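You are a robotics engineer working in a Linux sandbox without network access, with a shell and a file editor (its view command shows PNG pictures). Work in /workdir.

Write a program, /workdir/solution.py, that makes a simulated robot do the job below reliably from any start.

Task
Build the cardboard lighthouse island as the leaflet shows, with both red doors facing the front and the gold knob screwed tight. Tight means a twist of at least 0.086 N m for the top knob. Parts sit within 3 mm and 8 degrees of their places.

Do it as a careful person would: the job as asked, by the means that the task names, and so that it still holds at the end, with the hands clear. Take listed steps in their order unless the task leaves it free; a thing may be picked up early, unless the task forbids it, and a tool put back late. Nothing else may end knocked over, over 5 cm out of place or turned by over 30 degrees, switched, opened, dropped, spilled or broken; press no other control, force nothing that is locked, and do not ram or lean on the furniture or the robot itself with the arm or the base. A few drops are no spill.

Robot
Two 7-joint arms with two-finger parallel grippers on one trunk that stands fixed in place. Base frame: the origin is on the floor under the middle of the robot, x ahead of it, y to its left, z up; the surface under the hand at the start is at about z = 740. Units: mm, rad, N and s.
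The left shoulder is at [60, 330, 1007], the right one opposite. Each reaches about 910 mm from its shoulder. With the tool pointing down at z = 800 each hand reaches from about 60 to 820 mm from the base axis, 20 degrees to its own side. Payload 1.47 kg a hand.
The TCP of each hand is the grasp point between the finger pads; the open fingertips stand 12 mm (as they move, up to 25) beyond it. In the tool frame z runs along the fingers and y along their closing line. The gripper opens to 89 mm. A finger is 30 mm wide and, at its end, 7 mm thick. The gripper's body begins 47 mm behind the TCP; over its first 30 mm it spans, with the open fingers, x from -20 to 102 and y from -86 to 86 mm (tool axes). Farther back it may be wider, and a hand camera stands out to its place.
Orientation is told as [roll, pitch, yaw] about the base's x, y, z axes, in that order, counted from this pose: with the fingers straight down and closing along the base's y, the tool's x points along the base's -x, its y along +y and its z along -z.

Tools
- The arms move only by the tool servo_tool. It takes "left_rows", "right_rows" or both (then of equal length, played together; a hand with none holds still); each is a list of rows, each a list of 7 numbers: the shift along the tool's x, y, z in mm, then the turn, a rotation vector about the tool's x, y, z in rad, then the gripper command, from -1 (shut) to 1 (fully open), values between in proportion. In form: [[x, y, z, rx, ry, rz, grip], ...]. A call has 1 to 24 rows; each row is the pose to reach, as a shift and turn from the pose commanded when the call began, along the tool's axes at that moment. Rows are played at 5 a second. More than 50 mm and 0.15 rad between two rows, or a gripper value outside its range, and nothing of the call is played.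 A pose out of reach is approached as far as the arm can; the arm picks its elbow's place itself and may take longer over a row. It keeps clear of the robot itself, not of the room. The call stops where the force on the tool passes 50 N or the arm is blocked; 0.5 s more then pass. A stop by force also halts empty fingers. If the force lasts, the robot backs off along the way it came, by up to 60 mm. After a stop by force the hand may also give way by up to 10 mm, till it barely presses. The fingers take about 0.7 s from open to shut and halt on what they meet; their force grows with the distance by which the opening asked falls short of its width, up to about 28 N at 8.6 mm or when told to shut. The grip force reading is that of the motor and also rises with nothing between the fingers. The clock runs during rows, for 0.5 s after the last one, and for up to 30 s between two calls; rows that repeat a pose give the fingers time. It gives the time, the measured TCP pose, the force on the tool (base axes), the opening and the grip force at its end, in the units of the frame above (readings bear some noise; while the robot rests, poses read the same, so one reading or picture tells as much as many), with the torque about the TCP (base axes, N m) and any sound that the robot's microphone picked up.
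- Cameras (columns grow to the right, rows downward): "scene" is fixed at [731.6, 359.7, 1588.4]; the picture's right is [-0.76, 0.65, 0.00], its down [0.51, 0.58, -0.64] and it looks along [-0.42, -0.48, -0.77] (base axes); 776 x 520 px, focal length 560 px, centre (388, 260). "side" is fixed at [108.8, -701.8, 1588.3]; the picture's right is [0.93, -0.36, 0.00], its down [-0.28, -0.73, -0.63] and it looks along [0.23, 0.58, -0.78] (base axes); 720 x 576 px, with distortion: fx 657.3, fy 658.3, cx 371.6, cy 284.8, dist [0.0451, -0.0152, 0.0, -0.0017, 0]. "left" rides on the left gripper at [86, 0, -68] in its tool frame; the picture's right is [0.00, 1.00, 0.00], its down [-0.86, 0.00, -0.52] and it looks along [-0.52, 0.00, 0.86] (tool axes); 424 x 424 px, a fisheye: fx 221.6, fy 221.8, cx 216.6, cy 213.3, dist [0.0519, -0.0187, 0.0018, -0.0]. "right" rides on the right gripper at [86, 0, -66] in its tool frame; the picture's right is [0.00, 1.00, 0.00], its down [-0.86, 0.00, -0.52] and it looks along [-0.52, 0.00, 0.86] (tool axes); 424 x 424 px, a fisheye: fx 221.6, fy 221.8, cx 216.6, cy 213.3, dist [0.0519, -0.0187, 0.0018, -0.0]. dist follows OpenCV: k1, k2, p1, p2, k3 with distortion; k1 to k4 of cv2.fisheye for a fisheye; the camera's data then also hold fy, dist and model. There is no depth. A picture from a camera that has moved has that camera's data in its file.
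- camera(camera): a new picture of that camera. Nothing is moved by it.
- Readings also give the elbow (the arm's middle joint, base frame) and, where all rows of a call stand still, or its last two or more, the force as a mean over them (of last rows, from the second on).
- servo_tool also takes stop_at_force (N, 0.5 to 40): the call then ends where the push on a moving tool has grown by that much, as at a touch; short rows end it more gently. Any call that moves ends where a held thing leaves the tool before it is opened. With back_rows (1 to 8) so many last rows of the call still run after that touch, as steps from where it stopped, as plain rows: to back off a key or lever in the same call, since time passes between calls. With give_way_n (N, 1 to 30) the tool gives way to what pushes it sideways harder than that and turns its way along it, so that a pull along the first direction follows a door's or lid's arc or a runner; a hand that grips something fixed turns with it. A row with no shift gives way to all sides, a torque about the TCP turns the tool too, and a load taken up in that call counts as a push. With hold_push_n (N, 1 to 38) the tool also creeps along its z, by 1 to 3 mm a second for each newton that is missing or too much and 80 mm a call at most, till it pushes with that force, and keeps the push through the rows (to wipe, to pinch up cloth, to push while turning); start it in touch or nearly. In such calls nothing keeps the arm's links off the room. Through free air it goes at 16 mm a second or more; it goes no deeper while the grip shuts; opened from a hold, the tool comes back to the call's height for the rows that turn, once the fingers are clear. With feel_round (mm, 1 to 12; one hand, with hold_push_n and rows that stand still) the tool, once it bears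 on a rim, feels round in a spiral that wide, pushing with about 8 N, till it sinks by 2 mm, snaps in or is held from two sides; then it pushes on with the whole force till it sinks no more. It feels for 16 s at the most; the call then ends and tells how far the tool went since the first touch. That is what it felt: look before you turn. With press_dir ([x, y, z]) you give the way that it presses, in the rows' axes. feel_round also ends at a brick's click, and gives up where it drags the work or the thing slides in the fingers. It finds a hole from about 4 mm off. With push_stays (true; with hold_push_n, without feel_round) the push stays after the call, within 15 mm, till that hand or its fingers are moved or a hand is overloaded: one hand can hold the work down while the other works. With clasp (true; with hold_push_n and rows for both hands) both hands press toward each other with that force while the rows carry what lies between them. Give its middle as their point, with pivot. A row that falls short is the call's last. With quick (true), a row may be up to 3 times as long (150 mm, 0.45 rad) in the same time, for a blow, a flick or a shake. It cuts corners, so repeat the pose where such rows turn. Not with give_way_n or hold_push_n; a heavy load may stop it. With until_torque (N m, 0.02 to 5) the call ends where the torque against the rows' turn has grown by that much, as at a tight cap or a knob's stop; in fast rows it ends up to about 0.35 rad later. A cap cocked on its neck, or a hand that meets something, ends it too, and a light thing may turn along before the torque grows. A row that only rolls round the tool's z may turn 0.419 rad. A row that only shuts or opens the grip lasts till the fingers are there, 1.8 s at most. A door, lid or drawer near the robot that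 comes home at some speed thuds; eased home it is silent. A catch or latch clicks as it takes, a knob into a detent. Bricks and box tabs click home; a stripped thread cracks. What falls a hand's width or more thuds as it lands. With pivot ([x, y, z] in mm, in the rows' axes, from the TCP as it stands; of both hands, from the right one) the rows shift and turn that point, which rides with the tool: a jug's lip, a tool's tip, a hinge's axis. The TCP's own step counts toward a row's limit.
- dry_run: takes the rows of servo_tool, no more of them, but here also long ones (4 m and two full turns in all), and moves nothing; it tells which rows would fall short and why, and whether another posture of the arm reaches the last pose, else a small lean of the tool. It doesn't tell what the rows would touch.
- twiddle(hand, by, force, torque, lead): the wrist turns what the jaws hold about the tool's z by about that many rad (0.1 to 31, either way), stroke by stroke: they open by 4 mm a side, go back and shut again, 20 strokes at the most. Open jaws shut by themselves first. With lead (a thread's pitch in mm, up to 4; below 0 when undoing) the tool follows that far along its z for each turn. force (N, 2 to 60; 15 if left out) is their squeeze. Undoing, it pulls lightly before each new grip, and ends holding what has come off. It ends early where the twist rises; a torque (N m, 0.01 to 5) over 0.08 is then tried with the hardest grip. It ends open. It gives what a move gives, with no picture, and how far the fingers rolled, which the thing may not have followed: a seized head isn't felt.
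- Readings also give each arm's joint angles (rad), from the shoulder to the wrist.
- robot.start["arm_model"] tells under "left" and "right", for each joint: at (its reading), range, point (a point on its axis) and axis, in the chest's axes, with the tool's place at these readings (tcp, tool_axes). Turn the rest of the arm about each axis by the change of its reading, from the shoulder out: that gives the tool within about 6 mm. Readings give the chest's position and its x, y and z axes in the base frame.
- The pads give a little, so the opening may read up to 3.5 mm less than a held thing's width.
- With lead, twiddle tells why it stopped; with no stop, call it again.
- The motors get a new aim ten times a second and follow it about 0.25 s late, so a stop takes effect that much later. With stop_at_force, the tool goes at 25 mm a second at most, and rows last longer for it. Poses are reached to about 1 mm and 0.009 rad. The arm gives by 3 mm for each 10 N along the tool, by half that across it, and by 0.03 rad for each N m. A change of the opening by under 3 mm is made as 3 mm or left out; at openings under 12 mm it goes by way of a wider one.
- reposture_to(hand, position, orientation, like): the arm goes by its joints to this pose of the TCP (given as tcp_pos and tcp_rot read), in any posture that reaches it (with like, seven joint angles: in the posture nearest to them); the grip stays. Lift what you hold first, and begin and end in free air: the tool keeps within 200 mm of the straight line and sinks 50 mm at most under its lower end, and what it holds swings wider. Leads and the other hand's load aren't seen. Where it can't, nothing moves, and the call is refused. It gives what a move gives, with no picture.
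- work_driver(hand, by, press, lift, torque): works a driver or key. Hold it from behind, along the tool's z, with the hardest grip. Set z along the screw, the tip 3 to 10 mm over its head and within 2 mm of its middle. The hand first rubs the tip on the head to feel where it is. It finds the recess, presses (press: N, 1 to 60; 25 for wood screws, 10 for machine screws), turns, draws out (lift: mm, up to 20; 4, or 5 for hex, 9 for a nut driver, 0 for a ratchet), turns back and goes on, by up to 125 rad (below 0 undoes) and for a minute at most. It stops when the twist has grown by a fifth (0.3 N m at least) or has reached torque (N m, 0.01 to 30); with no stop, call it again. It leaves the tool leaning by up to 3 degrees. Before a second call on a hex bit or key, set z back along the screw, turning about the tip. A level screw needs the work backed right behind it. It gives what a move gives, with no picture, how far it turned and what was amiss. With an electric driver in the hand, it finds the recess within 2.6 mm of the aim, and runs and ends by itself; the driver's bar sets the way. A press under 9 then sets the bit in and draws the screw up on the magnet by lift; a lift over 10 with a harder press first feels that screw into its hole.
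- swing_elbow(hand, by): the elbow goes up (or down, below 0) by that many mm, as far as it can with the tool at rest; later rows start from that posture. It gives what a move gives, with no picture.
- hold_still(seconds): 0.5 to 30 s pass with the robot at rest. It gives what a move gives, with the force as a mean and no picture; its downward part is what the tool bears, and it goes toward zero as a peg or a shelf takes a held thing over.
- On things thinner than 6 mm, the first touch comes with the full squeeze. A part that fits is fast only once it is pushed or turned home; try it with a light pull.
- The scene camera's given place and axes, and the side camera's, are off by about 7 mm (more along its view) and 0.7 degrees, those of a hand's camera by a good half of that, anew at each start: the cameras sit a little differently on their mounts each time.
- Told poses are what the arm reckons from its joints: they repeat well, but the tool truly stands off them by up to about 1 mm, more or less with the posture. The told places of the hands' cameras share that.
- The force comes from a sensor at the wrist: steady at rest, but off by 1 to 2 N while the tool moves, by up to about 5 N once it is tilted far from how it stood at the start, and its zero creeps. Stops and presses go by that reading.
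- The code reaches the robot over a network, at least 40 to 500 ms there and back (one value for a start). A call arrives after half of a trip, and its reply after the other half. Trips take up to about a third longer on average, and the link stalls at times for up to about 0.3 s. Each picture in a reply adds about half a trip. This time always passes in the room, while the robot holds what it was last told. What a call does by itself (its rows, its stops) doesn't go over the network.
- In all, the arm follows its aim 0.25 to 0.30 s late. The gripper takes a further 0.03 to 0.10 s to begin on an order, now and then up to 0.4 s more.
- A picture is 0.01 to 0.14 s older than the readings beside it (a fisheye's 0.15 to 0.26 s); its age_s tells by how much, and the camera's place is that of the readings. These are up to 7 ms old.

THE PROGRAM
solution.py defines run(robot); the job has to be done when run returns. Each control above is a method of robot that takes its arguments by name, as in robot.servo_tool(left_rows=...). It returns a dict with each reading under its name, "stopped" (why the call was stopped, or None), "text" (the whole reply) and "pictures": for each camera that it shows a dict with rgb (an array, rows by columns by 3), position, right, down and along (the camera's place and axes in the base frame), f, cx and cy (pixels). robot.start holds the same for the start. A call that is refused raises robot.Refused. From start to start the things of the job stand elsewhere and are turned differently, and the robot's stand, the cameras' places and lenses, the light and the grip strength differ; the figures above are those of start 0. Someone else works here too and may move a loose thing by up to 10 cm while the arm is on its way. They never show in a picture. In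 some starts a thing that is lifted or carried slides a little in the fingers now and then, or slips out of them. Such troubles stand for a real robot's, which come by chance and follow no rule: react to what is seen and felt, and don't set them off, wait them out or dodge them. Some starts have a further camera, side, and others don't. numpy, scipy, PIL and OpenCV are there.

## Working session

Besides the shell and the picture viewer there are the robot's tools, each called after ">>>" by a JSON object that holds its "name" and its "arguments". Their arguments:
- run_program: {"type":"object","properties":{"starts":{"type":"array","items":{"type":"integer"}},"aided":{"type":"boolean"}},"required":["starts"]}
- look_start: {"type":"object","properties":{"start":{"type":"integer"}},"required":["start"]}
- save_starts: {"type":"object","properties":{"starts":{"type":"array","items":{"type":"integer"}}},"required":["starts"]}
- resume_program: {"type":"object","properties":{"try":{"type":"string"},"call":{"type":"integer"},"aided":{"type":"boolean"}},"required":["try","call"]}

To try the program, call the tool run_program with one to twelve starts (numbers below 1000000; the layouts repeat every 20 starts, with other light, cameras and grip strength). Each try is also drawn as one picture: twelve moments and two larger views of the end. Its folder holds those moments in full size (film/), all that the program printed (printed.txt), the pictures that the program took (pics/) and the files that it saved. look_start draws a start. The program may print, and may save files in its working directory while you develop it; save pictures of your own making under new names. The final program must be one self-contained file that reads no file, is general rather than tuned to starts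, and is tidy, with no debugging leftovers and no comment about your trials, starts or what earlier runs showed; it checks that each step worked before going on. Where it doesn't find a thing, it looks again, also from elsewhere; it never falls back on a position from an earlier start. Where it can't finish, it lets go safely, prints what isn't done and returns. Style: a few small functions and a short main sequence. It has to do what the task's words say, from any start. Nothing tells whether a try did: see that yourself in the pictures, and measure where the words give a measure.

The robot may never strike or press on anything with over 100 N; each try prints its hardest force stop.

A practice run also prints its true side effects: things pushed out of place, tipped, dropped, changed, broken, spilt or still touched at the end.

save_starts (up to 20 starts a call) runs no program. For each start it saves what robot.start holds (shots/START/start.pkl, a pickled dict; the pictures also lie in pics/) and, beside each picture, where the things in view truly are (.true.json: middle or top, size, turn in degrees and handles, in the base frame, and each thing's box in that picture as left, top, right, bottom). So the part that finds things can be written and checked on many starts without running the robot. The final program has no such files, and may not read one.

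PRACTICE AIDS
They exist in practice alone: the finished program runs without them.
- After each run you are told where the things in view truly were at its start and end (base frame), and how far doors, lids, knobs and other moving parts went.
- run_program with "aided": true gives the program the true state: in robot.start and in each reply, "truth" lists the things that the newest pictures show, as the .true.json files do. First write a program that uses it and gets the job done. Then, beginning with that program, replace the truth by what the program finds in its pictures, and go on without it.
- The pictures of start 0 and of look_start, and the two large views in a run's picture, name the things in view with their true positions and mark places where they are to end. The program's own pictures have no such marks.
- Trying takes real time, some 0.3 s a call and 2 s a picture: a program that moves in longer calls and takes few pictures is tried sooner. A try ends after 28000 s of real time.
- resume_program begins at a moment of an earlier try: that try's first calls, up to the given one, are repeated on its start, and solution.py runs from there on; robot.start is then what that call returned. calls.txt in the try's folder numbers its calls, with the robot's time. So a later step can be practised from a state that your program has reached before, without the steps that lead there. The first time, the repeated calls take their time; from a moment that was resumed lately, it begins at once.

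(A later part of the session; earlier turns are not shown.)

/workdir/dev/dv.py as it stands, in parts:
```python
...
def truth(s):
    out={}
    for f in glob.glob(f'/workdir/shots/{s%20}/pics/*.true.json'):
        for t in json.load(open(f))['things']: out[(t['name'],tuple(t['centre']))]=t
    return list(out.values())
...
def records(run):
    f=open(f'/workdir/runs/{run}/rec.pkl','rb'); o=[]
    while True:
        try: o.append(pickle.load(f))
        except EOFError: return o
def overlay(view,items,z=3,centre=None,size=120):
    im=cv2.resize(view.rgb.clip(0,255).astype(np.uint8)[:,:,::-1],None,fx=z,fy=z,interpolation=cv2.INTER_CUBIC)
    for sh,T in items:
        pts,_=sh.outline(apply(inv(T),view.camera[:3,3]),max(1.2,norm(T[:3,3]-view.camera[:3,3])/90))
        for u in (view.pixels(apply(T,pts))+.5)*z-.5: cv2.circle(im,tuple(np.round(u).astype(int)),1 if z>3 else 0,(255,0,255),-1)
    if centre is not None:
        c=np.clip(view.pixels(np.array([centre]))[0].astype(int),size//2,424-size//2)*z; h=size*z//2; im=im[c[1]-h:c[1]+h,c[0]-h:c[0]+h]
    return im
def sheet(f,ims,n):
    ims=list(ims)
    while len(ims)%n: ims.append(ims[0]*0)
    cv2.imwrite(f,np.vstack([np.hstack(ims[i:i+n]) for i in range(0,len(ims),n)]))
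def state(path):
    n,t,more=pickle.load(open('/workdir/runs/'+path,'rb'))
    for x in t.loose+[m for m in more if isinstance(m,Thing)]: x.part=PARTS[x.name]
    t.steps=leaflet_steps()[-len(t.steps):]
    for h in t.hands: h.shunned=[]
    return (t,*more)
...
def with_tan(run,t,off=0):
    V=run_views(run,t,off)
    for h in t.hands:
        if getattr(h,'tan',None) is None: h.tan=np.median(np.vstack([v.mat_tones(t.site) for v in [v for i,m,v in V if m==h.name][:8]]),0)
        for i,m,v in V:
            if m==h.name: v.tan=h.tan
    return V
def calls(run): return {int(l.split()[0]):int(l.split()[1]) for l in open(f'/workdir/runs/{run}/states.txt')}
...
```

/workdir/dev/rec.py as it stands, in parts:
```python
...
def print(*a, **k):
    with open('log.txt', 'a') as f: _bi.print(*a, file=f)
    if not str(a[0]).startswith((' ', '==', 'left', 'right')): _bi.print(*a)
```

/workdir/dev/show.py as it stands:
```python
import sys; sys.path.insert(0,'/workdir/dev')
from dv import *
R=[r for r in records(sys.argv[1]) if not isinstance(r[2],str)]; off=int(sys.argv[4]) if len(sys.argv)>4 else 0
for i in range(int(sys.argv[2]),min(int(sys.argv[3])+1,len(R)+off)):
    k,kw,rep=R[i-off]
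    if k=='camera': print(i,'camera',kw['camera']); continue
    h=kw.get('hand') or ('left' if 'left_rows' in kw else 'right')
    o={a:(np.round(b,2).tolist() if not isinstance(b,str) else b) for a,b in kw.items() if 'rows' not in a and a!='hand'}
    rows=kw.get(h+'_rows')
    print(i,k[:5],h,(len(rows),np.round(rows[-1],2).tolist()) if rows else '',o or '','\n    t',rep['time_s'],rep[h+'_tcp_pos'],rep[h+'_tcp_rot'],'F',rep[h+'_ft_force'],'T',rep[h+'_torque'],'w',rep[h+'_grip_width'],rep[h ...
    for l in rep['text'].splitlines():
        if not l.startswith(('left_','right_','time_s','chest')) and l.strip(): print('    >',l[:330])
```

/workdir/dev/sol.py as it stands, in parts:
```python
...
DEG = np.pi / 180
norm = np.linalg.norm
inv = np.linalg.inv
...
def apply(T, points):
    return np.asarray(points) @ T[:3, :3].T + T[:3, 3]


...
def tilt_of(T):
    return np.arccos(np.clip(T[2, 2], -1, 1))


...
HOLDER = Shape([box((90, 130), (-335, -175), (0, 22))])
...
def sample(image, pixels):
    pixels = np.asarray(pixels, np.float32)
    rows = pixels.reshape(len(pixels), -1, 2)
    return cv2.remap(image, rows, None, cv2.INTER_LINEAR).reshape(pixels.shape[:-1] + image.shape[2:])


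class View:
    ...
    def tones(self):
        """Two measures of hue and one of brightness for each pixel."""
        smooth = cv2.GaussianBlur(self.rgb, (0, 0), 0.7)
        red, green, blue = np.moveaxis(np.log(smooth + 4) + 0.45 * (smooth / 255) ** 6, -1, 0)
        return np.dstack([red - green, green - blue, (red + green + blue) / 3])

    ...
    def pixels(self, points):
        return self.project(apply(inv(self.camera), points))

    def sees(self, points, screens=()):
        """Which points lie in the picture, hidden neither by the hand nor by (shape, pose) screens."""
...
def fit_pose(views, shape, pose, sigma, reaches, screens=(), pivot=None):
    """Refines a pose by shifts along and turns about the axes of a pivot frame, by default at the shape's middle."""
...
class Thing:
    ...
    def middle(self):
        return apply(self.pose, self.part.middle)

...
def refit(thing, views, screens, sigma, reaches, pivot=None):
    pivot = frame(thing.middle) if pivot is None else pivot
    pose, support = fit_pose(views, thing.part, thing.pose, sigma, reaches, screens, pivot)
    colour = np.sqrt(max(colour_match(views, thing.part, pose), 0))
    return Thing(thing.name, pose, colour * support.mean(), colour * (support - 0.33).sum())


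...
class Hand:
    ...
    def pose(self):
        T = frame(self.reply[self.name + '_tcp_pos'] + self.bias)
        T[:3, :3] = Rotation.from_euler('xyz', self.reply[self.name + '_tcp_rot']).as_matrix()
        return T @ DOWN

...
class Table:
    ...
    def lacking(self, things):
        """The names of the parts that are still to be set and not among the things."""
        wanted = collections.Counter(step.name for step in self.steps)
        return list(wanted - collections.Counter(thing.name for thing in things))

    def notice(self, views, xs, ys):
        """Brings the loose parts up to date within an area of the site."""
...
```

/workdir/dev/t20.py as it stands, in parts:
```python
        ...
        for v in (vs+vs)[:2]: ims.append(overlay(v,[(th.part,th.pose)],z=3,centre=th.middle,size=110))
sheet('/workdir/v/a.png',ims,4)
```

View /workdir/runs/028_start98/film.png

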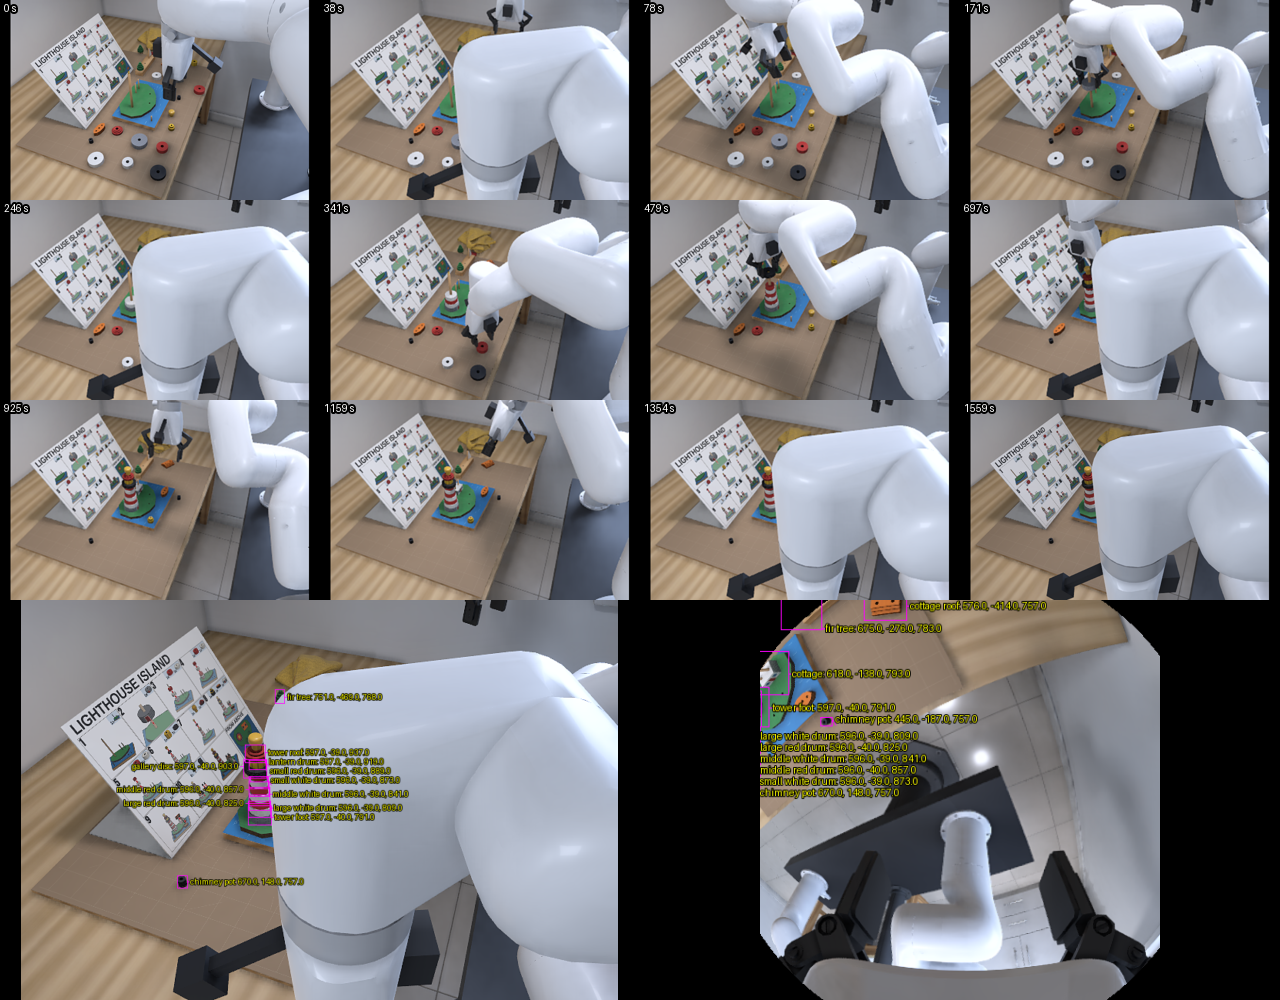

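```bash
cd /workdir/dev; head -32 ../runs/028_start98/log.txt; python3 - <<'E'
from dv import *
run='028_start98'
t,=state(f'{run}/state_6.pkl'); V=with_tan(run,t)
print([(x.name,x.middle.round()) for x in t.loose], t.site[:3,3])
c=apply(t.site,(110,-240,40))
S=[(i,m,v) for i,m,v in V if v.sees(np.array([c]))[0] and norm(v.camera[:3,3]-c)<480]
print([(i,m,round(norm(v.camera[:3,3]-c))) for i,m,v in S])
pick=[s for s in S if s[0]<60][:4]+[s for s in S if 60<s[0]<355][-2:]+[s for s in S if s[0]>355][:6]
ims=[]
for i,m,v in pick:
    im=overlay(v,[(HOLDER,t.site)],2,c,170).copy(); cv2.putText(im,str(i),(4,18),0,.6,(0,255,255),2); ims.append(im)
sheet('/workdir/v/a.png',ims,4)
E
```

```text
   calibration [0.89 0.91 0.84 0.89 0.87 0.87 0.83 0.81] [ 0.    0.76  0.98  1.11 -0.18 -0.25  0.33] [ 564.97 -104.51  749.47] [ 89.64   0.66 -63.47]
   calibration [0.82 0.89 0.9  0.86 0.85 0.83 0.69 0.79] [ 0.    0.56 -0.34  0.62 -0.46  1.89 -0.17] [ 565.4  -103.45  748.83] [ 83.99  -1.6  -64.92]
      new cottage roof 0.59 [ 576.14 -412.99  756.2 ] 0
      red 0.3 0.18 0.0
      new tower foot 0.73 [504.96  90.86 759.18] 0
      new fir tree 0.62 [ 675.27 -298.76  786.45] 1
      new cottage 0.71 [ 489.25 -317.28  761.16] 0
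      new large red drum 0.83 [ 376.35 -267.29  757.16] 0
      new middle white drum 0.77 [ 590.29 -294.05  757.17] 0
      new boat 0.74 [670.01  90.74 757.17] 0
      new large white drum 0.70 [610.91 211.82 757.16] 0
      new middle red drum 0.73 [420.03  85.81 757.16] 0
      new gallery disc 0.70 [397.86 182.63 755.14] 0
      new small white drum 0.72 [504.75 185.66 757.16] 0
      new tower roof 0.50 [606.04  69.87 756.15] 0
      new lantern drum 0.78 [ 452.26 -461.98  758.99] 1
      new fir tree 0.61 [ 751.54 -467.78  771.93] 0
      new small red drum 0.81 [ 679.42 -475.9   753.11] 21
      new sail 0.55 [ 675.62 -422.45  799.08] 2
      new buoy 0.59 [420.16 -14.   760.15] 0
      new chimney pot 0.62 [ 445.4  -186.13  757.15] 0
      new gold knob 0.67 [443.46 -81.01 761.75] 0
      new chimney pot 0.54 [670.06 148.59 757.15] 0
== tower foot 60 103
      again tower foot 0.73>0.66 [1.26 0.46 0.01]
      again middle red drum 0.73>0.87 [0.52 0.37 0.  ]
      red 0.5 0.37 -0.01
   plan None left cost 2.6 match 0.66 lean 0 wound 188 [ 0.  0. 29.] [506.2  91.3 759.2] tilt 0
      grip 58 57.9 18.8 [0.5, 0.0, 0.2]
      held 0.79/0.79 [-0.4  0.5 -0.4 -0.   0.5  0. ] 57.9
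      board 0.88 n 760 [0.58 0.12 0.19] [-3.02 -3.   -0.35]
      push left 107.2 lowest 107.2 meets 161.7 [-0.32 -0.12] [0.2, 0.0, -0.3]
[('chimney pot', array([672., 148., 757.])), ('fir tree', array([ 752., -469.,  772.])), ('fir tree', array([ 677., -300.,  788.])), ('chimney pot', array([ 446., -186.,  757.])), ('cottage roof', array([ 576., -413.,  756.]))] [ 565.18 -103.98  749.15]
[(12, 'right', 391), (18, 'right', 405), (22, 'right', 359), (26, 'right', 326), (30, 'right', 289), (32, 'right', 316), (46, 'left', 475), (82, 'right', 409), (94, 'left', 444), (98, 'left', 423), (103, 'left', 421), (115, 'right', 442), (121, 'right', 421), (125, 'right', 102), (183, 'right', 193), (191, 'right', 440), (198, 'right', 418), (232, 'right', 408), (251, 'left', 411), (257, 'left', 412), (269, 'right', 449), (276, 'right', 462), (278, 'right', 448), (369, 'left', 475), (389, 'right', 227), (391, 'right', 138), (397, 'right', 315), (399, 'right', 258), (401, 'right', 231), (418, 'left', 476), (440, 'right', 177), (446, 'right', 320), (448, 'right', 258), (450, 'right', 233), (452, 'right', 292), (466, 'left', 475), (487, 'right', 478), (489, 'right', 394), (497, 'right', 408), (509, 'right', 458), (519, 'right', 480), (521, 'right', 459), (527, 'right', 309), (533, 'right', 459), (539, 'right', 360), (545, 'right', 459), (551, 'right', 361), (555, 'right', 480), (557, 'right', 460), (563, 'right', 302), (569, 'right', 459), (579, 'right', 480), (581, 'right', 459), (593, 'right', 460), (605, 'right', 459)]
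```

View /workdir/v/a.png

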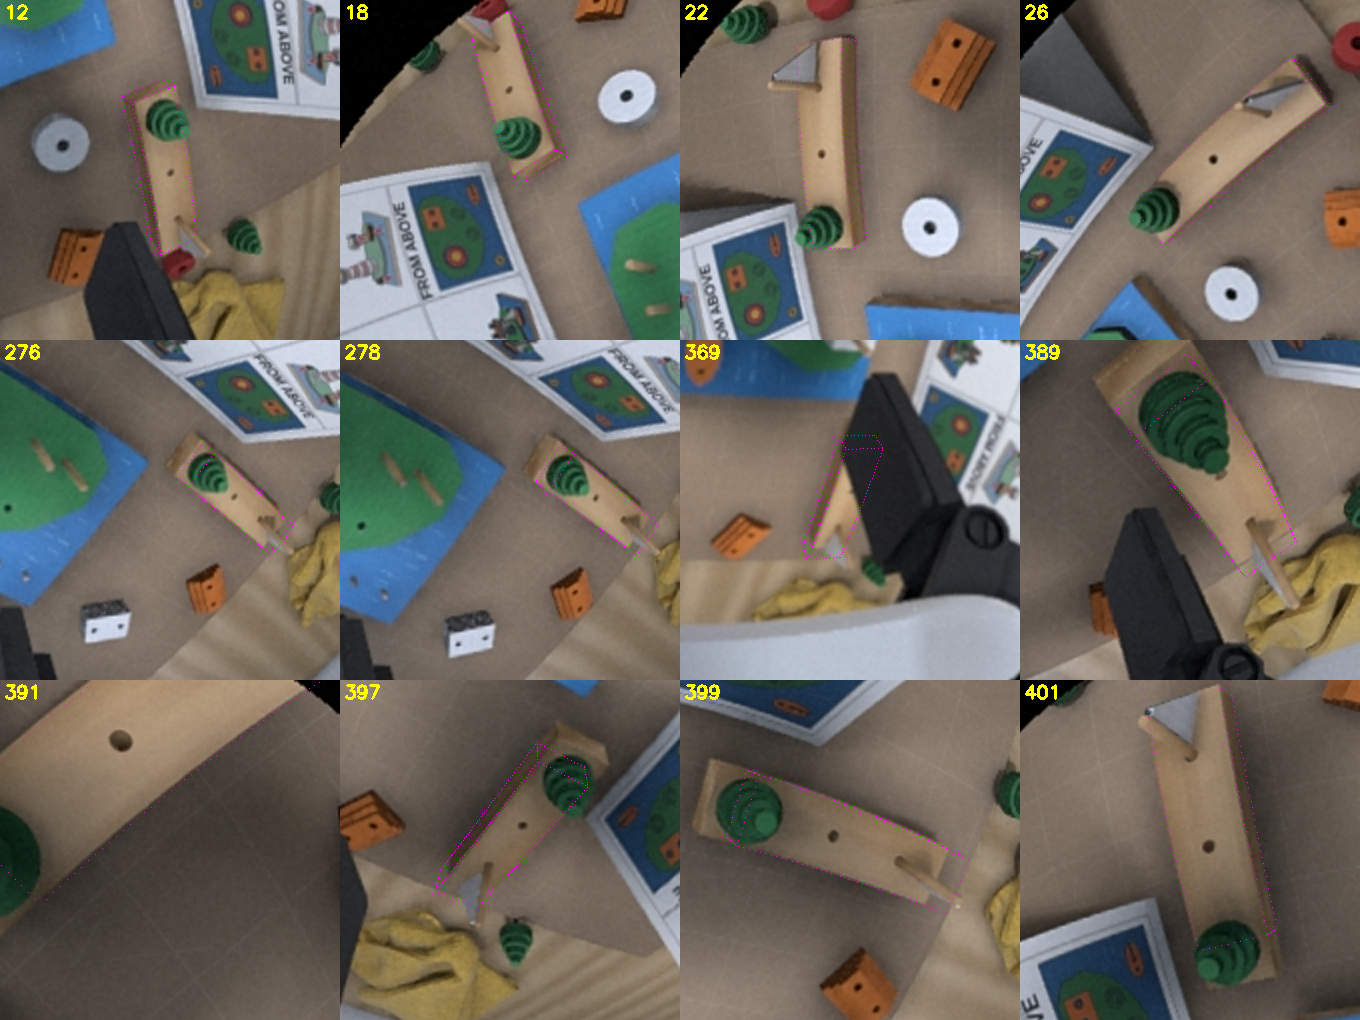

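```bash
cd /workdir/dev; awk '/== small red/,/== gallery/' ../runs/028_start98/log.txt; grep -n "sail" ../runs/028_start98/log.txt | head -8; python3 show.py 028_start98 181 190 | cut -c1-260; python3 - <<'E'
from dv import *
run='028_start98'
t,=state(f'{run}/state_6.pkl'); V=with_tan(run,t)
c=apply(t.site,(110,-330,20))
ims=[]
for i,m,v in V:
  if i in (121,125,183,191,198,232):
    im=overlay(v,[(HOLDER,t.site)],2,c,220).copy(); cv2.putText(im,str(i),(4,18),0,.6,(0,255,255),2); ims.append(im)
sheet('/workdir/v/a.png',ims,3)
E
```

```text
== small red drum 177 401
      again fir tree 0.61>0.59 [ 0.45 -1.65  0.21]
      again small red drum 0.81>0.78 [ 0.53 -1.46  0.85]
      again sail 0.55>0.00 [ 1.11  2.58 -0.2 ]
   plan None right cost 0.9 match 0.78 lean 12 wound 75 [ 1.  0. 30.] [ 679.9 -477.4  754. ] tilt 20
      grip 33 32.0 5.1 [0.0, 0.0, 0.3]
      held 0.88/0.88 [-0.   0.2 -0.   0.1  0.1 -0. ] 32.0
      board 0.76 n 1291 [-0.22 -1.43  0.53] [ 0.93 -2.16 -0.1 ]
      push left 4.9 lowest 5.5 meets 61.7 [0.22 0.32] [-0.4, 0.0, -0.3]
      board 0.79 n 1229 [0.1  0.   0.36] [ 0.21 -2.48 -0.85]
      seated 0.64 [-0.35  0.29 -0.34] [-0.07  0.11  0.31]
== gallery disc 198 450
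19:      new sail 0.55 [ 675.62 -422.45  799.08] 2
96:      again sail 0.55>0.00 [ 1.11  2.58 -0.2 ]
188:== sail 355 896
193:      new sail 0.27 [ 608.03 -216.78  789.66] 144
194:      again sail 0.27>0.03 [-0.68 -0.51  0.57]
197:Trouble with the sail: the sail is no longer where it was.
204:      new sail 0.25 [ 598.3  -214.51  792.55] 29
205:      again sail 0.25>0.00 [-0.11 -0.42 -1.35]
181 repos right  {'position': [664.81, -472.46, 1073.07], 'orientation': [0.0, 0.0, -3.14], 'like': [-0.08, 0.0, 0.0, 1.7, 0.0, 1.3, -0.23]} 
    t 412.0 [665.5, -472.6, 1073.3] [-0.005, 0.0, 3.141] F [-0.4, 0.3, 0.2] T [-0.05, -0.09, 0.01] w 42.9 0.0
182 servo right (10, [13.67, 4.02, 242.32, -0.0, -0.0, -0.0, -0.03])  
    t 414.7 [678.9, -476.4, 830.9] [0.004, 0.004, 3.142] F [-0.4, 0.1, -0.1] T [-0.01, -0.07, 0.02] w 42.9 0.2
    > right joints allow a turn about the tool's z of: [3.665, -3.142]
183 camera right
184 servo right (15, [0.52, -0.82, 17.6, 0.01, 0.0, -1.57, -0.03])  
    t 418.6 [678.4, -475.8, 813.1] [-0.004, -0.002, -1.567] F [-0.2, 0.0, 0.0] T [0.01, -0.05, 0.01] w 42.9 0.2
    > right joints allow a turn about the tool's z of: [5.236, -1.571]
185 camera right
186 servo right (5, [-6.09, 0.94, 12.87, -0.01, 0.22, -0.01, -0.03])  
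    t 422.4 [679.8, -481.8, 800.7] [0.004, 0.213, -1.559] F [-0.3, 0.1, 0.1] T [-0.01, -0.06, 0.01] w 42.9 0.1
    > right joints allow a turn about the tool's z of: [5.411, -1.571]
187 servo right (5, [-5.43, -0.43, 24.57, -0.0, 0.0, -0.0, -0.03]) {'stop_at_force': 5} 
    t 424.3 [679.6, -481.7, 774.8] [0.011, 0.217, -1.557] F [-0.3, 0.1, -0.1] T [0.0, -0.06, 0.01] w 42.9 0.1
    > right joints allow a turn about the tool's z of: [5.411, -1.571]
188 servo right (2, [0.0, 0.0, 0.0, 0.0, 0.0, -0.0, -0.36])  
    t 430.1 [679.6, -481.7, 774.9] [0.011, 0.217, -1.557] F [0.0, 0.0, 0.3] T [-0.01, -0.04, 0.01] w 32.0 5.1
    > right joints allow a turn about the tool's z of: [5.411, -1.571]
189 servo right (5, [5.17, 0.1, -23.44, -0.0, -0.0, -0.0, -0.36])  
    t 431.8 [679.6, -482.0, 799.6] [0.012, 0.217, -1.557] F [-0.4, 0.2, 0.0] T [-0.02, -0.07, 0.0] w 32.0 5.3
    > right joints allow a turn about the tool's z of: [5.411, -1.571]
190 servo right (18, [477.68, -74.44, -106.26, -0.04, -0.33, 1.08, -0.36])  
    t 436.2 [596.3, -39.3, 1004.9] [0.002, -0.138, -2.626] F [-0.3, 0.0, 0.0] T [0.0, -0.06, 0.02] w 32.0 5.5
    > right joints allow a turn about the tool's z of: [3.142, -3.316]
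```

View /workdir/v/a.png

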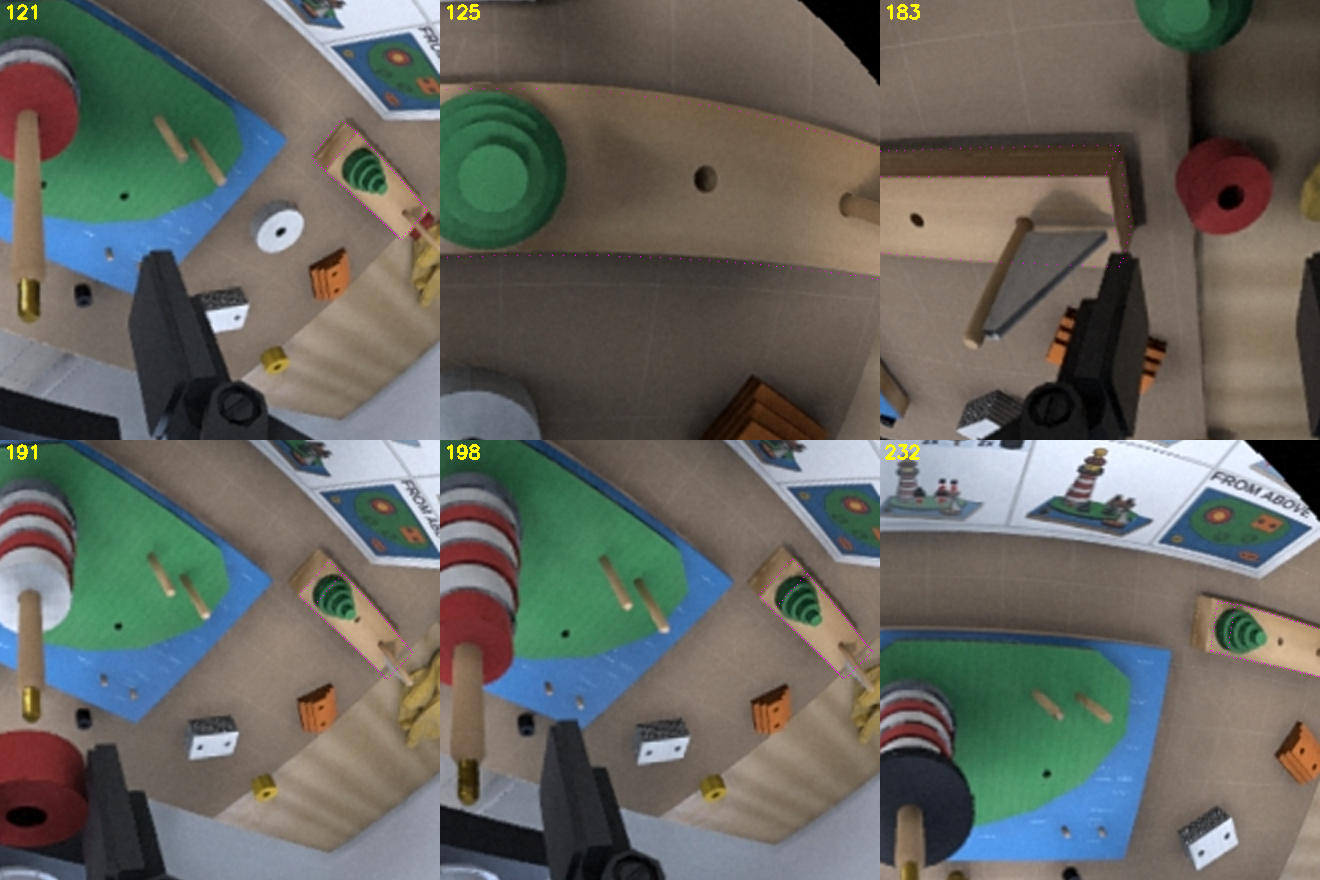

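```bash
cd /workdir/dev; grep -h "again" ../runs/028_*/log.txt ../runs/027_*/log.txt | awk '{s=$0; match(s,/[0-9.]+>[0-9.]+/); m=substr(s,RSTART,RLENGTH); split(m,a,">"); if (a[2]<0.26 && a[1]>0.4) print}' | sed 's/ *again //' | cut -c1-60 | sort | head -60; cat > t22.py <<'E'
from dv import *
for run in sys.argv[1:]:
    t,=state(f'{run}/state_20.pkl'); V=with_tan(run,t); c=calls(run); end=c.get(6,999)+12
    s=[x for x in t.loose if x.name=='sail']
    if not s: print(run,'no sail'); continue
    s=s[0]; o=[]
    pts=apply(s.pose,[(0,-9,30),(0,-15,28),(0,-8,40),(0,-12,38),(0,-7,50)])
    for i,m,v in V:
        if i<end and norm(v.camera[:3,3]-s.middle)<330 and v.sees(pts,t.screens).all():
            th=refit(s,[v],t.screens,[2,2,.5,.02,.02,.05],(4,3,2,1.5))
            _,sup=fit_pose([v],s.part,th.pose,[.5,.5,.5,.01,.01,.01],(1.5,),t.screens)
            tone=v.tones()-v.tan; near=tone[(norm(tone[...,:2],axis=-1)<.07)&(abs(tone[...,2])<.7)]; tone=tone-(np.median(near,0) if len(near)>3000 else 0)
            q=np.median(sample(tone.astype(np.float32),v.pixels(apply(th.pose@inv(s.pose),pts))),0)
            o.append(f'{i}:{th.match:.2f}/{sup.mean():.2f}({q[0]+q[1]:.2f},{q[2]:.2f})')
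    print(run[4:],' '.join(o))
E
python3 t22.py $(cd ../runs; ls -d 028*)
```

```text
buoy 0.76>0.13 [-2.98 -0.18 -0.  ]
cottage 0.43>0.13 [ 2.01  0.17 -1.11]
cottage 0.44>0.16 [ 0.29  1.08 -0.41]
cottage 0.48>0.16 [-0.22  1.46 -0.56]
cottage 0.50>0.08 [-0.7  -0.84  0.  ]
fir tree 0.62>0.18 [-0.42  0.39 -0.24]
fir tree 0.73>0.01 [1.34 0.54 0.55]
gold knob 0.66>0.00 [ 0.8  -0.22 -0.  ]
lantern drum 0.71>0.00 [-1.3   0.62  0.  ]
large red drum 0.86>0.00 [-1.23 -2.1   0.  ]
middle red drum 0.82>0.00 [-0.16 -0.59  0.  ]
middle white drum 0.81>0.00 [ 0.75  0.08 -0.  ]
sail 0.48>0.05 [-4.97  1.88 -0.29]
sail 0.49>0.00 [ 0.51 -0.04 -0.11]
sail 0.52>0.02 [-2.13 -2.37 -0.06]
sail 0.55>0.00 [ 1.11  2.58 -0.2 ]
small red drum 0.77>0.00 [-1.51  0.47  0.  ]
tower foot 0.79>0.00 [-1.04 -0.79 -0.  ]
start80 28:0.59/0.71(-0.26,0.11) 32:0.29/0.52(-0.02,-0.28) 34:0.63/0.78(-0.20,-0.01) 403:0.52/0.66(-0.17,-0.27) 405:0.00/0.75(0.38,0.11)
start81 26:0.61/0.72(-0.28,0.15) 30:0.28/0.50(0.12,-0.12) 147:0.43/0.89(0.14,-0.31) 267:0.61/0.71(-0.24,0.29) 653:0.48/0.59(-0.17,-0.32) 655:0.11/0.81(0.31,0.04)
start86 24:0.56/0.69(-0.26,0.11) 28:0.25/0.55(0.16,-0.06) 123:0.00/0.73(0.24,-0.43) 368:0.51/0.66(-0.19,-0.31) 370:0.00/0.72(0.29,0.05)
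start93 28:0.56/0.64(-0.28,0.09) 32:0.37/0.62(-0.02,-0.18) 34:0.57/0.72(-0.20,-0.07) 366:0.50/0.63(-0.16,-0.27) 368:0.00/0.72(0.35,0.13)
start95 26:0.63/0.74(-0.28,0.17) 30:0.28/0.71(0.21,0.05) 201:0.73/0.85(-0.23,0.21) 456:0.61/0.72(-0.14,-0.22) 458:0.00/0.77(0.33,0.09)
start97 26:0.63/0.71(-0.29,0.16) 30:0.24/0.63(0.16,0.10) 32:0.62/0.74(-0.26,-0.14) 222:0.42/0.51(-0.27,-0.45) 362:0.47/0.55(-0.19,-0.26) 364:0.00/0.72(0.28,0.00)
start98 26:0.66/0.75(-0.27,0.14) 30:0.33/0.65(0.11,-0.18) 32:0.60/0.73(-0.25,-0.09) 183:0.53/0.69(-0.13,-0.18) 185:0.00/0.57(0.24,0.14) 338:0.00/0.23(0.05,-0.06)
start99 26:0.62/0.70(-0.33,0.21) 30:0.32/0.66(0.13,-0.09) 32:0.63/0.76(-0.26,0.00) 189:0.09/0.59(0.19,-0.15) 191:0.46/0.58(-0.14,-0.18) 193:0.58/0.70(-0.18,-0.23) 205:0.58/0.76(-0.13,-0.12) 249:0.69/0.79(-0.19,0.34) 391:0.52/0.68(-0.19,-0.26) 393:0.15/0.79(0.31,0.07)
```

```bash
cd /workdir/runs; awk '/== tower foot/,/== large white/' 028_start81/log.txt | grep -v "again\|red 0" | cut -c1-150; awk '/== middle red/,/== small white/' 028_start81/log.txt | grep "plan\|Trouble\|held\|short" | cut -c1-150;  awk '/== tower roof/,/== gold/' 028_start81/log.txt | grep "plan\|Trouble\|drag\|new tower" | cut -c1-150; echo; awk '/== cottage [0-9]/,/== sail/' 028_start95/log.txt | cut -c1-140; echo; grep -A1 "drag\|new chimney" 028_start97/log.txt | grep "drag\|new chimney"
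```

```text
== tower foot 60 119
   plan None left cost 2.7 match 0.67 lean 8 wound 231 [-1.  0. 29.] [555.2  91.8 758.8] tilt 0
      grip 58 56.0 15.9 [-0.6, 0.6, 0.5]
Trouble with the tower foot: the tower foot cannot be set as it is held.
Trouble with the tower foot: the tower foot cannot be set as it is held.
      board 0.92 n 711 [ 0.   -0.81  0.18] [-0.21  0.45  1.31]
      seated 0.00 [-0.07  0.07  0.36] [-0.07  0.01  0.  ]
   plan None left cost 2.7 match 0.70 lean 8 wound 188 [-1. -0. 29.] [539.7 120.7 758.7] tilt 0
      grip 58 58.0 17.5 [0.3, 0.2, 0.3]
      held 0.67/0.67 [-0.5  0.4 -0.5  0.2 -0.1  0.1] 58.0
      board 0.92 n 821 [-0.    0.79  0.13] [ 0.05 -0.55  0.2 ]
      push left 105.5 lowest 106.4 meets 161.7 [ 0.4  -0.07] [0.2, 0.1, 0.6]
      board 0.88 n 918 [0.17 0.05 0.39] [ 0.82 -1.28 -0.3 ]
      seated 0.71 [0.78 0.45 1.55] [ 0.6  -0.17 -0.15]
      board 0.85 n 663 [-0.21 -0.3   0.59] [ 1.75 -1.82  0.76]
      seated 0.72 [0.47 0.45 0.34] [-0.11  0.36 -0.15]
      door 0.4
== large white drum 104 274
   plan None left cost 1.6 match 0.73 lean 8 wound 181 [-1.  0. 29.] [454.5  95.9 756.8] tilt 0
Trouble with the middle red drum: the middle red drum cannot be set as it is held.
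Trouble with the middle red drum: the middle red drum cannot be set as it is held.
   plan None left cost 1.6 match 0.70 lean 8 wound 174 [-1.  0. 29.] [539.5 121.2 756.6] tilt 0
Trouble with the middle red drum: the middle red drum cannot be set as it is held.
Trouble with the middle red drum: the middle red drum cannot be set as it is held.
   plan None left cost 1.6 match 0.77 lean 8 wound 203 [-1.  0. 29.] [541.5 120.4 756.7] tilt 0
Trouble with the middle red drum: the middle red drum cannot be set as it is held.
Trouble with the middle red drum: the middle red drum cannot be set as it is held.
   plan None left cost 1.9 match 0.75 lean 15 wound 145 [-11.   0.  28.] [539.6 121.1 756.7] tilt 0
      held 0.76/0.76 [-0.4  0.4 -0.4  0.1 -0.1  0. ] 40.8
   drag left [639.53  86.07 781.72] [-24.99  24.99   0.  ] [0. 0. 0.]
Trouble with the tower roof: the tower roof had to be drawn into the open.
      new tower roof 0.76 [616.97 109.9  750.14] 175
   drag left [617.02 110.54 781.74] [ 0.   35.34  0.  ] [0. 0. 0.]
Trouble with the tower roof: the tower roof had to be drawn into the open.
      new tower roof 0.73 [616.68 139.96 750.47] 179
   drag left [616.84 140.56 781.91] [13.52 32.65  0.  ] [0. 0. 0.]
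Trouble with the tower roof: the tower roof had to be drawn into the open.
      new tower roof 0.73 [626.86 165.81 750.73] 179
   drag left [626.91 166.31 782.16] [13.52 32.65  0.  ] [-0.  0.  0.]
Trouble with the tower roof: the tower roof had to be drawn into the open.
      new tower roof 0.74 [638.24 189.83 750.64] 178
   drag left [638.13 190.23 782.1 ] [32.65 13.52  0.  ] [0. 0. 0.]
Trouble with the tower roof: the tower roof had to be drawn into the open.
      new tower roof 0.77 [656.54 196.73 750.62] 178
   drag left [656.19 197.14 782.07] [24.99 24.99  0.  ] [-0.  0.  0.]
Trouble with the tower roof: the tower roof had to be drawn into the open.
      new tower roof 0.77 [671.94 212.09 750.61] 178
   drag left [672.07 212.48 782.09] [ 0.   35.34  0.  ] [0. 0. 0.]
Trouble with the tower roof: the tower roof had to be drawn into the open.
      new tower roof 0.74 [672.06 235.92 750.37] 179
   drag left [672.29 236.45 781.79] [ 0.   35.34  0.  ] [-0.  0.  0.]
Trouble with the tower roof: the tower roof had to be drawn into the open.
      new tower roof 0.49 [672.17 248.01 755.75] 0
   plan None left cost 2.2 match 0.62 lean 15 wound 173 [-10.   0.  28.] [671.3 247.9 755.8] tilt 0

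== cottage 348 889
      again cottage 0.62>0.41 [-1.15  1.37 -4.64]
      again fir tree 0.61>0.64 [-0.47 -0.3   0.58]
      new cottage 0.43 [ 498.28 -198.75  765.56] 41
      again fir tree 0.64>0.68 [ 0.91  0.55 -0.04]
      again cottage 0.43>0.13 [ 2.01  0.17 -1.11]
      new cottage 0.47 [ 500.79 -198.48  766.36] 85
      again fir tree 0.68>0.68 [ 0.35 -0.85  0.1 ]
      again cottage 0.47>0.27 [-0.09  0.67  1.99]
      new cottage 0.27 [ 500.7  -197.81  768.35] 87
      again fir tree 0.68>0.62 [-1.18  0.82  0.18]
      again cottage 0.27>0.10 [-0.24 -1.55  1.37]
      new cottage 0.43 [ 502.04 -200.75  765.51] 34
   plan set_down right cost 0.2 match 0.43 lean 20 wound 127 [ 3. -0. 31.] [ 502.  -200.7  765.5] tilt 34
      grip 34 35.6 16.3 [-0.7, 0.3, 3.0]
Trouble with the cottage: the cottage had to be moved to a freer spot.
      board 0.76 n 1316 [-0.15  0.11  0.13] [-2.35  2.98  0.77]
      seated 0.00 [ 0.46 -0.06  4.02] [ 0.08  0.27 -0.12]
      again cottage 0.50>0.08 [-0.7  -0.84  0.  ]
      new cottage 0.44 [448.81 189.1  761.32] 75
Trouble with the cottage: the cottage is no longer where it was.
      again cottage 0.44>0.35 [ 1.36 -0.16 -5.35]
      board 0.85 n 828 [-0.04 -0.21  0.51] [-0.55  0.45  0.04]
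      seated 0.00 [0.04 0.23 5.31] [-0.09 -0.06  0.02]
      again cottage 0.35>0.37 [-0.48 -0.33 -0.21]
      again cottage 0.37>0.32 [-1.    0.63  2.4 ]
      again cottage 0.32>0.30 [-2.82 -0.58 -2.61]
      again cottage 0.30>0.20 [ 0.15 -0.34  1.76]
      new cottage 0.32 [444.17 184.26 768.56] 29
Trouble with the cottage: the cottage is no longer where it was.
      again cottage 0.32>0.49 [-0.41  2.95 -6.26]
      board 0.80 n 855 [ 0.13 -0.36  0.47] [-1.84 -0.82 -0.61]
      seated 0.00 [ 0.17 -0.38 -3.67] [0.79 0.25 0.02]
      again cottage 0.49>0.77 [ 1.98 -0.36 -0.75]
      red 0.6 0.53 -0.17
   plan None left cost 0.2 match 0.77 lean 0 wound 127 [ 0. -0. 29.] [445.7 186.9 761.5] tilt 0
      grip 34 33.7 12.0 [-0.2, -0.3, 0.1]
      held 0.76/0.76 [ 0.2  0.9  0.3  0.1 -0.8 -0.2] 33.7
      board 0.83 n 750 [0.21 0.14 0.34] [-1.07 -1.8  -0.44]
      push left 0.2 lowest -1.0 meets 51.6 [ 0.43 -0.22] [-1.3, 0.1, 1.7]
      board 0.80 n 896 [ 0.03  0.18 -0.25] [-1.64  0.01 -0.47]
      seated 0.74 [0.31 0.35 0.42] [ 0.43  0.19 -0.26]
      board 0.75 n 883 [-0.36  0.49  0.12] [-0.91  5.99  2.46]
      seated 0.53 [0.36 0.17 0.5 ] [ 0.11 -0.25 -0.23]
      red 0.54 0.53 -0.21
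      door -0.2
== sail 452 1123

      new chimney pot 0.64 [630.24  89.92 756.88] 0
      new chimney pot 0.55 [ 368.84 -160.02  756.88] 0
   drag left [630.58  94.99 788.71] [ 0.   35.34  0.  ] [-12.47   0.     0.  ]
      new chimney pot 0.59 [630.31  89.34 756.89] 0
   drag left [630.16  89.19 789.29] [ 0.   35.34  0.  ] [-0.  0.  0.]
      new chimney pot 0.59 [633.6   96.97 756.88] 0
```

```bash
cd /workdir/dev; cat ../runs/028_start97/states.txt | tail -2; python3 - <<'E'
from dv import *
for run in ('028_start97','028_start81'):
  R=[r for r in records(run) if not isinstance(r[2],str)]; n=0
  for i,(k,kw,rep) in enumerate(R):
    if k=='servo_tool' and kw.get('hold_push_n')==2 and n<3:
        n+=1
        for j in (i-2,i-1,i):
            r=R[j][2]; print(run,j,r['left_tcp_pos'],r['left_ft_force'],r['left_grip_width'],r['stopped'], r['text'][-200:].split('\n')[-1][:120] if j==i else '')
E
ls /tmp/drops | wc -l; cat t14.py mkdrops.py
```

```text
2 435
1 452
028_start97 459 [631.1, 96.0, 813.2] [-0.2, 0.9, 0.3] 0.0 None 
028_start97 460 [631.7, 95.8, 789.7] [0.1, 0.5, 0.8] 0.0 stopped in row 14 (left hand): the force on the tool changed by as much as was asked; the commanded pose now lies on the row's line, as far along as the tool got 
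028_start97 461 [631.6, 131.1, 783.1] [-0.1, 0.8, 0.7] 0.0 None chest axes: [[1.0, 0.0, 0.0], [0.0, 1.0, 0.0], [0.0, 0.0, 1.0]]
028_start97 486 [630.1, 89.0, 814.2] [-0.2, 1.1, 0.6] 0.0 None 
028_start97 487 [631.3, 89.6, 789.0] [0.0, 1.1, 0.7] 0.0 stopped in row 15 (left hand): the force on the tool changed by as much as was asked; the commanded pose now lies on the row's line, as far along as the tool got 
028_start97 488 [630.3, 124.7, 789.4] [-0.3, 0.9, 0.5] 0.0 None chest axes: [[1.0, 0.0, 0.0], [0.0, 1.0, 0.0], [0.0, 0.0, 1.0]]
028_start81 333 [639.4, 85.5, 807.2] [-0.5, -0.4, 0.3] 0.0 None 
028_start81 334 [638.8, 85.3, 789.4] [-0.2, -0.2, 0.6] 0.0 stopped in row 12 (left hand): the force on the tool changed by as much as was asked; the commanded pose now lies on the row's line, as far along as the tool got 
028_start81 335 [613.5, 111.2, 789.1] [-1.1, 0.1, 2.6] 0.0 None chest axes: [[1.0, 0.0, 0.0001], [0.0, 1.0, 0.0], [-0.0001, 0.0, 1.0]]
028_start81 359 [616.9, 109.8, 806.9] [0.0, 0.0, 0.6] 0.0 None 
028_start81 360 [616.7, 109.6, 789.4] [-0.1, 0.3, 0.4] 0.0 stopped in row 11 (left hand): the force on the tool changed by as much as was asked; the commanded pose now lies on the row's line, as far along as the tool got 
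028_start81 361 [616.5, 145.7, 789.1] [0.4, -0.2, 1.0] 0.0 None chest axes: [[1.0, 0.0, 0.0], [0.0, 1.0, 0.0], [0.0, 0.0, 1.0]]
028_start81 385 [616.0, 139.8, 806.6] [0.1, 0.2, 0.6] 0.0 None 
028_start81 386 [616.4, 139.9, 789.2] [0.1, 0.3, 0.6] 0.0 stopped in row 11 (left hand): the force on the tool changed by as much as was asked; the commanded pose now lies on the row's line, as far along as the tool got 
028_start81 387 [630.6, 172.2, 789.2] [-0.2, -1.2, 3.0] 0.0 None chest axes: [[1.0, 0.0, 0.0001], [0.0, 1.0, 0.0], [-0.0001, 0.0, 1.0]]
47
from dv import *
import sol,os
sol.print=lambda *a,**k:None
ims=[]
files=sorted(glob.glob('/tmp/drops/*.pkl')); sel=sys.argv[2:]
for f in files:
    if sel and not any(s in f for s in sel): continue
    t,name,p,pics=pickle.load(open(f,'rb'))
    for x in t.loose: x.part=PARTS[x.name]
    old=list(t.loose); V=[View(*a) for i,a in pics]; t0=time.time()
    t.notice(V[:3],*np.add.outer(apply(inv(t.site),p)[:2],(-170,170)))
    new=[x for x in t.loose if all(norm(x.middle-o.middle)>5 or x.name!=o.name for o in old)]
    print(f[11:-4],name,'|',[(x.name,float(round(x.match,2)),x.middle.round().tolist(),round(tilt_of(x.pose)/DEG)) for x in new],round(time.time()-t0),flush=True)
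    x=[x for x in new if x.name==name]
    if x:
        x=max(x,key=lambda x:x.match); v=min([v for v in V[:6] if v.sees(x.middle[None],t.screens)[0]] or V,key=lambda v:norm(v.camera[:3,3]-x.middle))
        im=overlay(v,[(x.part,x.pose)],z=2,centre=x.middle,size=110); cv2.putText(im,f'{f[20:-4]} {x.match:.2f} {tilt_of(x.pose)/DEG:.0f}',(3,15),0,.5,(0,255,255),1); ims.append(im)
sheet(f'/workdir/v/{sys.argv[1]}.png',ims,8)
from dv import *
import os
os.makedirs('/tmp/drops',exist_ok=True)
for run in sys.argv[1:]:
    if not os.path.exists(f'/workdir/runs/{run}/states.txt'): continue
    C=calls(run); R=[r for r in records(run) if not isinstance(r[2],str)]
    for d in drop_calls(run):
        k=min(k for k,n in C.items() if n<d); t,=state(f'{run}/state_{k}.pkl'); name=t.steps[0].name
        h='left' if 'left_rows' in R[d][1] else 'right'
        first=next(i for i in range(C[k]+1,d) if R[i][0]=='servo_tool' and R[i][2][h+'_gripper_force']>5 and h+'_rows' in R[i][1]) if any(R[i][0]=='servo_tool' and R[i][2][h+'_gripper_force']>5 and h+'_rows' in R[i][1] for i in range(C[k]+1,d)) else d
        p=np.array(R[first][2][h+'_tcp_pos']); same=[x for x in t.loose if x.name==name]
        if same: t.loose.remove(min(same,key=lambda x:norm(x.middle-p)))
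        end=min([n for n in C.values() if n>d]+[len(R)])
        pics=[]
        for i in range(d,end):
            if R[i][0]=='camera':
                hn=R[i][1]['camera']; H=t.hands[hn=='right']; pic=R[i][2]['pictures'][hn]; op=next(R[j][2][hn+'_grip_width'] for j in range(i,0,-1) if hn+'_grip_width' in R[j][2])
                pics.append((i,(pic,camera_frame(pic)@inv(H.told_mount),H.mount,op,H.tan)))
        pickle.dump((t,name,np.array(R[d][2][h+'_tcp_pos']),pics[:8]),open(f'/tmp/drops/{run}_{d}.pkl','wb')); print(run,d,name,len(pics))
```

```bash
cd /workdir/dev; cp -r src src_028; cat > t23.py <<'E'
# survey regression (s) and close-view re-identification (c)
from dv import *
import sol,multiprocessing as mp
sol.print=lambda *a,**k:None
cv2.setNumThreads(1)
def fresh(t):
    if not hasattr(t,'holder'): t.holder=t.site
    return t
def surv(run):
    t,=state(f'{run}/state_20.pkl'); fresh(t); V=[v for i,m,v in with_tan(run,t) if i<=calls(run)[20]]; t.loose=[]; t0=time.time()
    t.notice(V,(-300,300),(-500,500)); T=truth(int(run.split('start')[1])); o=[]
    for x in t.loose:
        d=min([norm((x.middle-u['centre'])[:2]) for u in T if u['name']==x.name] or [0])
        if x.tilted or x.match<.45 or d>3.5: o.append(f'{x.name}:{x.match:.2f}/t{tilt_of(x.pose)/DEG:.0f}/d{d:.0f}')
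    return f"{run} lacking {t.lacking(t.loose)} {' '.join(o)} [{time.time()-t0:.0f}s]"
def close(run):
    C=calls(run); t,=state(f'{run}/state_20.pkl'); V=with_tan(run,t); o=[]; n=0; t0=time.time()
    R=[r for r in records(run) if not isinstance(r[2],str)]
    for k,c in C.items():
        t,=state(f'{run}/state_{k}.pkl'); fresh(t); name=t.steps[0].name; same=[x for x in t.loose if x.name==name]
        vs=[(i,v) for i,m,v in V if i>c]
        if not same or not vs: continue
        i,v=vs[0]; views=[v]+([vs[1][1]] if len(vs)>1 and vs[1][0]<=i+4 and same[0].part.stem else [])
        th=min(same,key=lambda x:norm(x.middle-v.tool[:3,3])); ref=refit(th,views,t.screens,[2,2,.3,.01,.01,.05],(4,3,2,1.5))
        if ref.match<.35: continue
        t.loose.remove(th); t.notice(views,*np.add.outer(apply(inv(t.site),th.middle)[:2],(-90,90))); n+=1
        got=[x for x in t.loose if x.name==name and norm(x.middle-ref.middle)<25]
        if not got: o.append(f'{name}@{i}:none({ref.match:.2f})'); continue
        x=got[0]; a=np.degrees(np.arccos(min(abs(x.pose[:3,2]@ref.pose[:3,2]) if x.part.plain else x.pose[:3,2]@ref.pose[:3,2],1)))
        if norm(x.middle-ref.middle)>2.5 or a>7: o.append(f'{name}@{i}:{x.match:.2f}({ref.match:.2f})/t{a:.0f}/d{norm(x.middle-ref.middle):.0f}')
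    return f"{run} {n} {' '.join(o)} [{time.time()-t0:.0f}s]"
if __name__=='__main__':
    with mp.Pool(2,maxtasksperchild=1) as p:
        for l in p.imap(surv if sys.argv[1]=='s' else close,sys.argv[2:]): print(l,flush=True)
E
export OMP_NUM_THREADS=1 OPENBLAS_NUM_THREADS=1; timeout 570 python3 t23.py c 028_start80 028_start95 028_start81 028_start99
```

```text
028_start80 20 cottage@381:0.47(0.67)/t85/d8 cottage roof@422:0.45(0.54)/t169/d1 [10s]
028_start95 18 sail@456:0.30(0.51)/t2/d3 cottage roof@479:0.53(0.83)/t153/d5 [19s]
028_start81 20 tower roof@331:0.61(0.72)/t176/d6 cottage@631:0.53(0.82)/t86/d8 sail@653:0.37(0.50)/t1/d8 [13s]
028_start99 19 tower foot@66:0.43(0.77)/t37/d3 cottage@365:0.39(0.79)/t74/d4 [13s]
```

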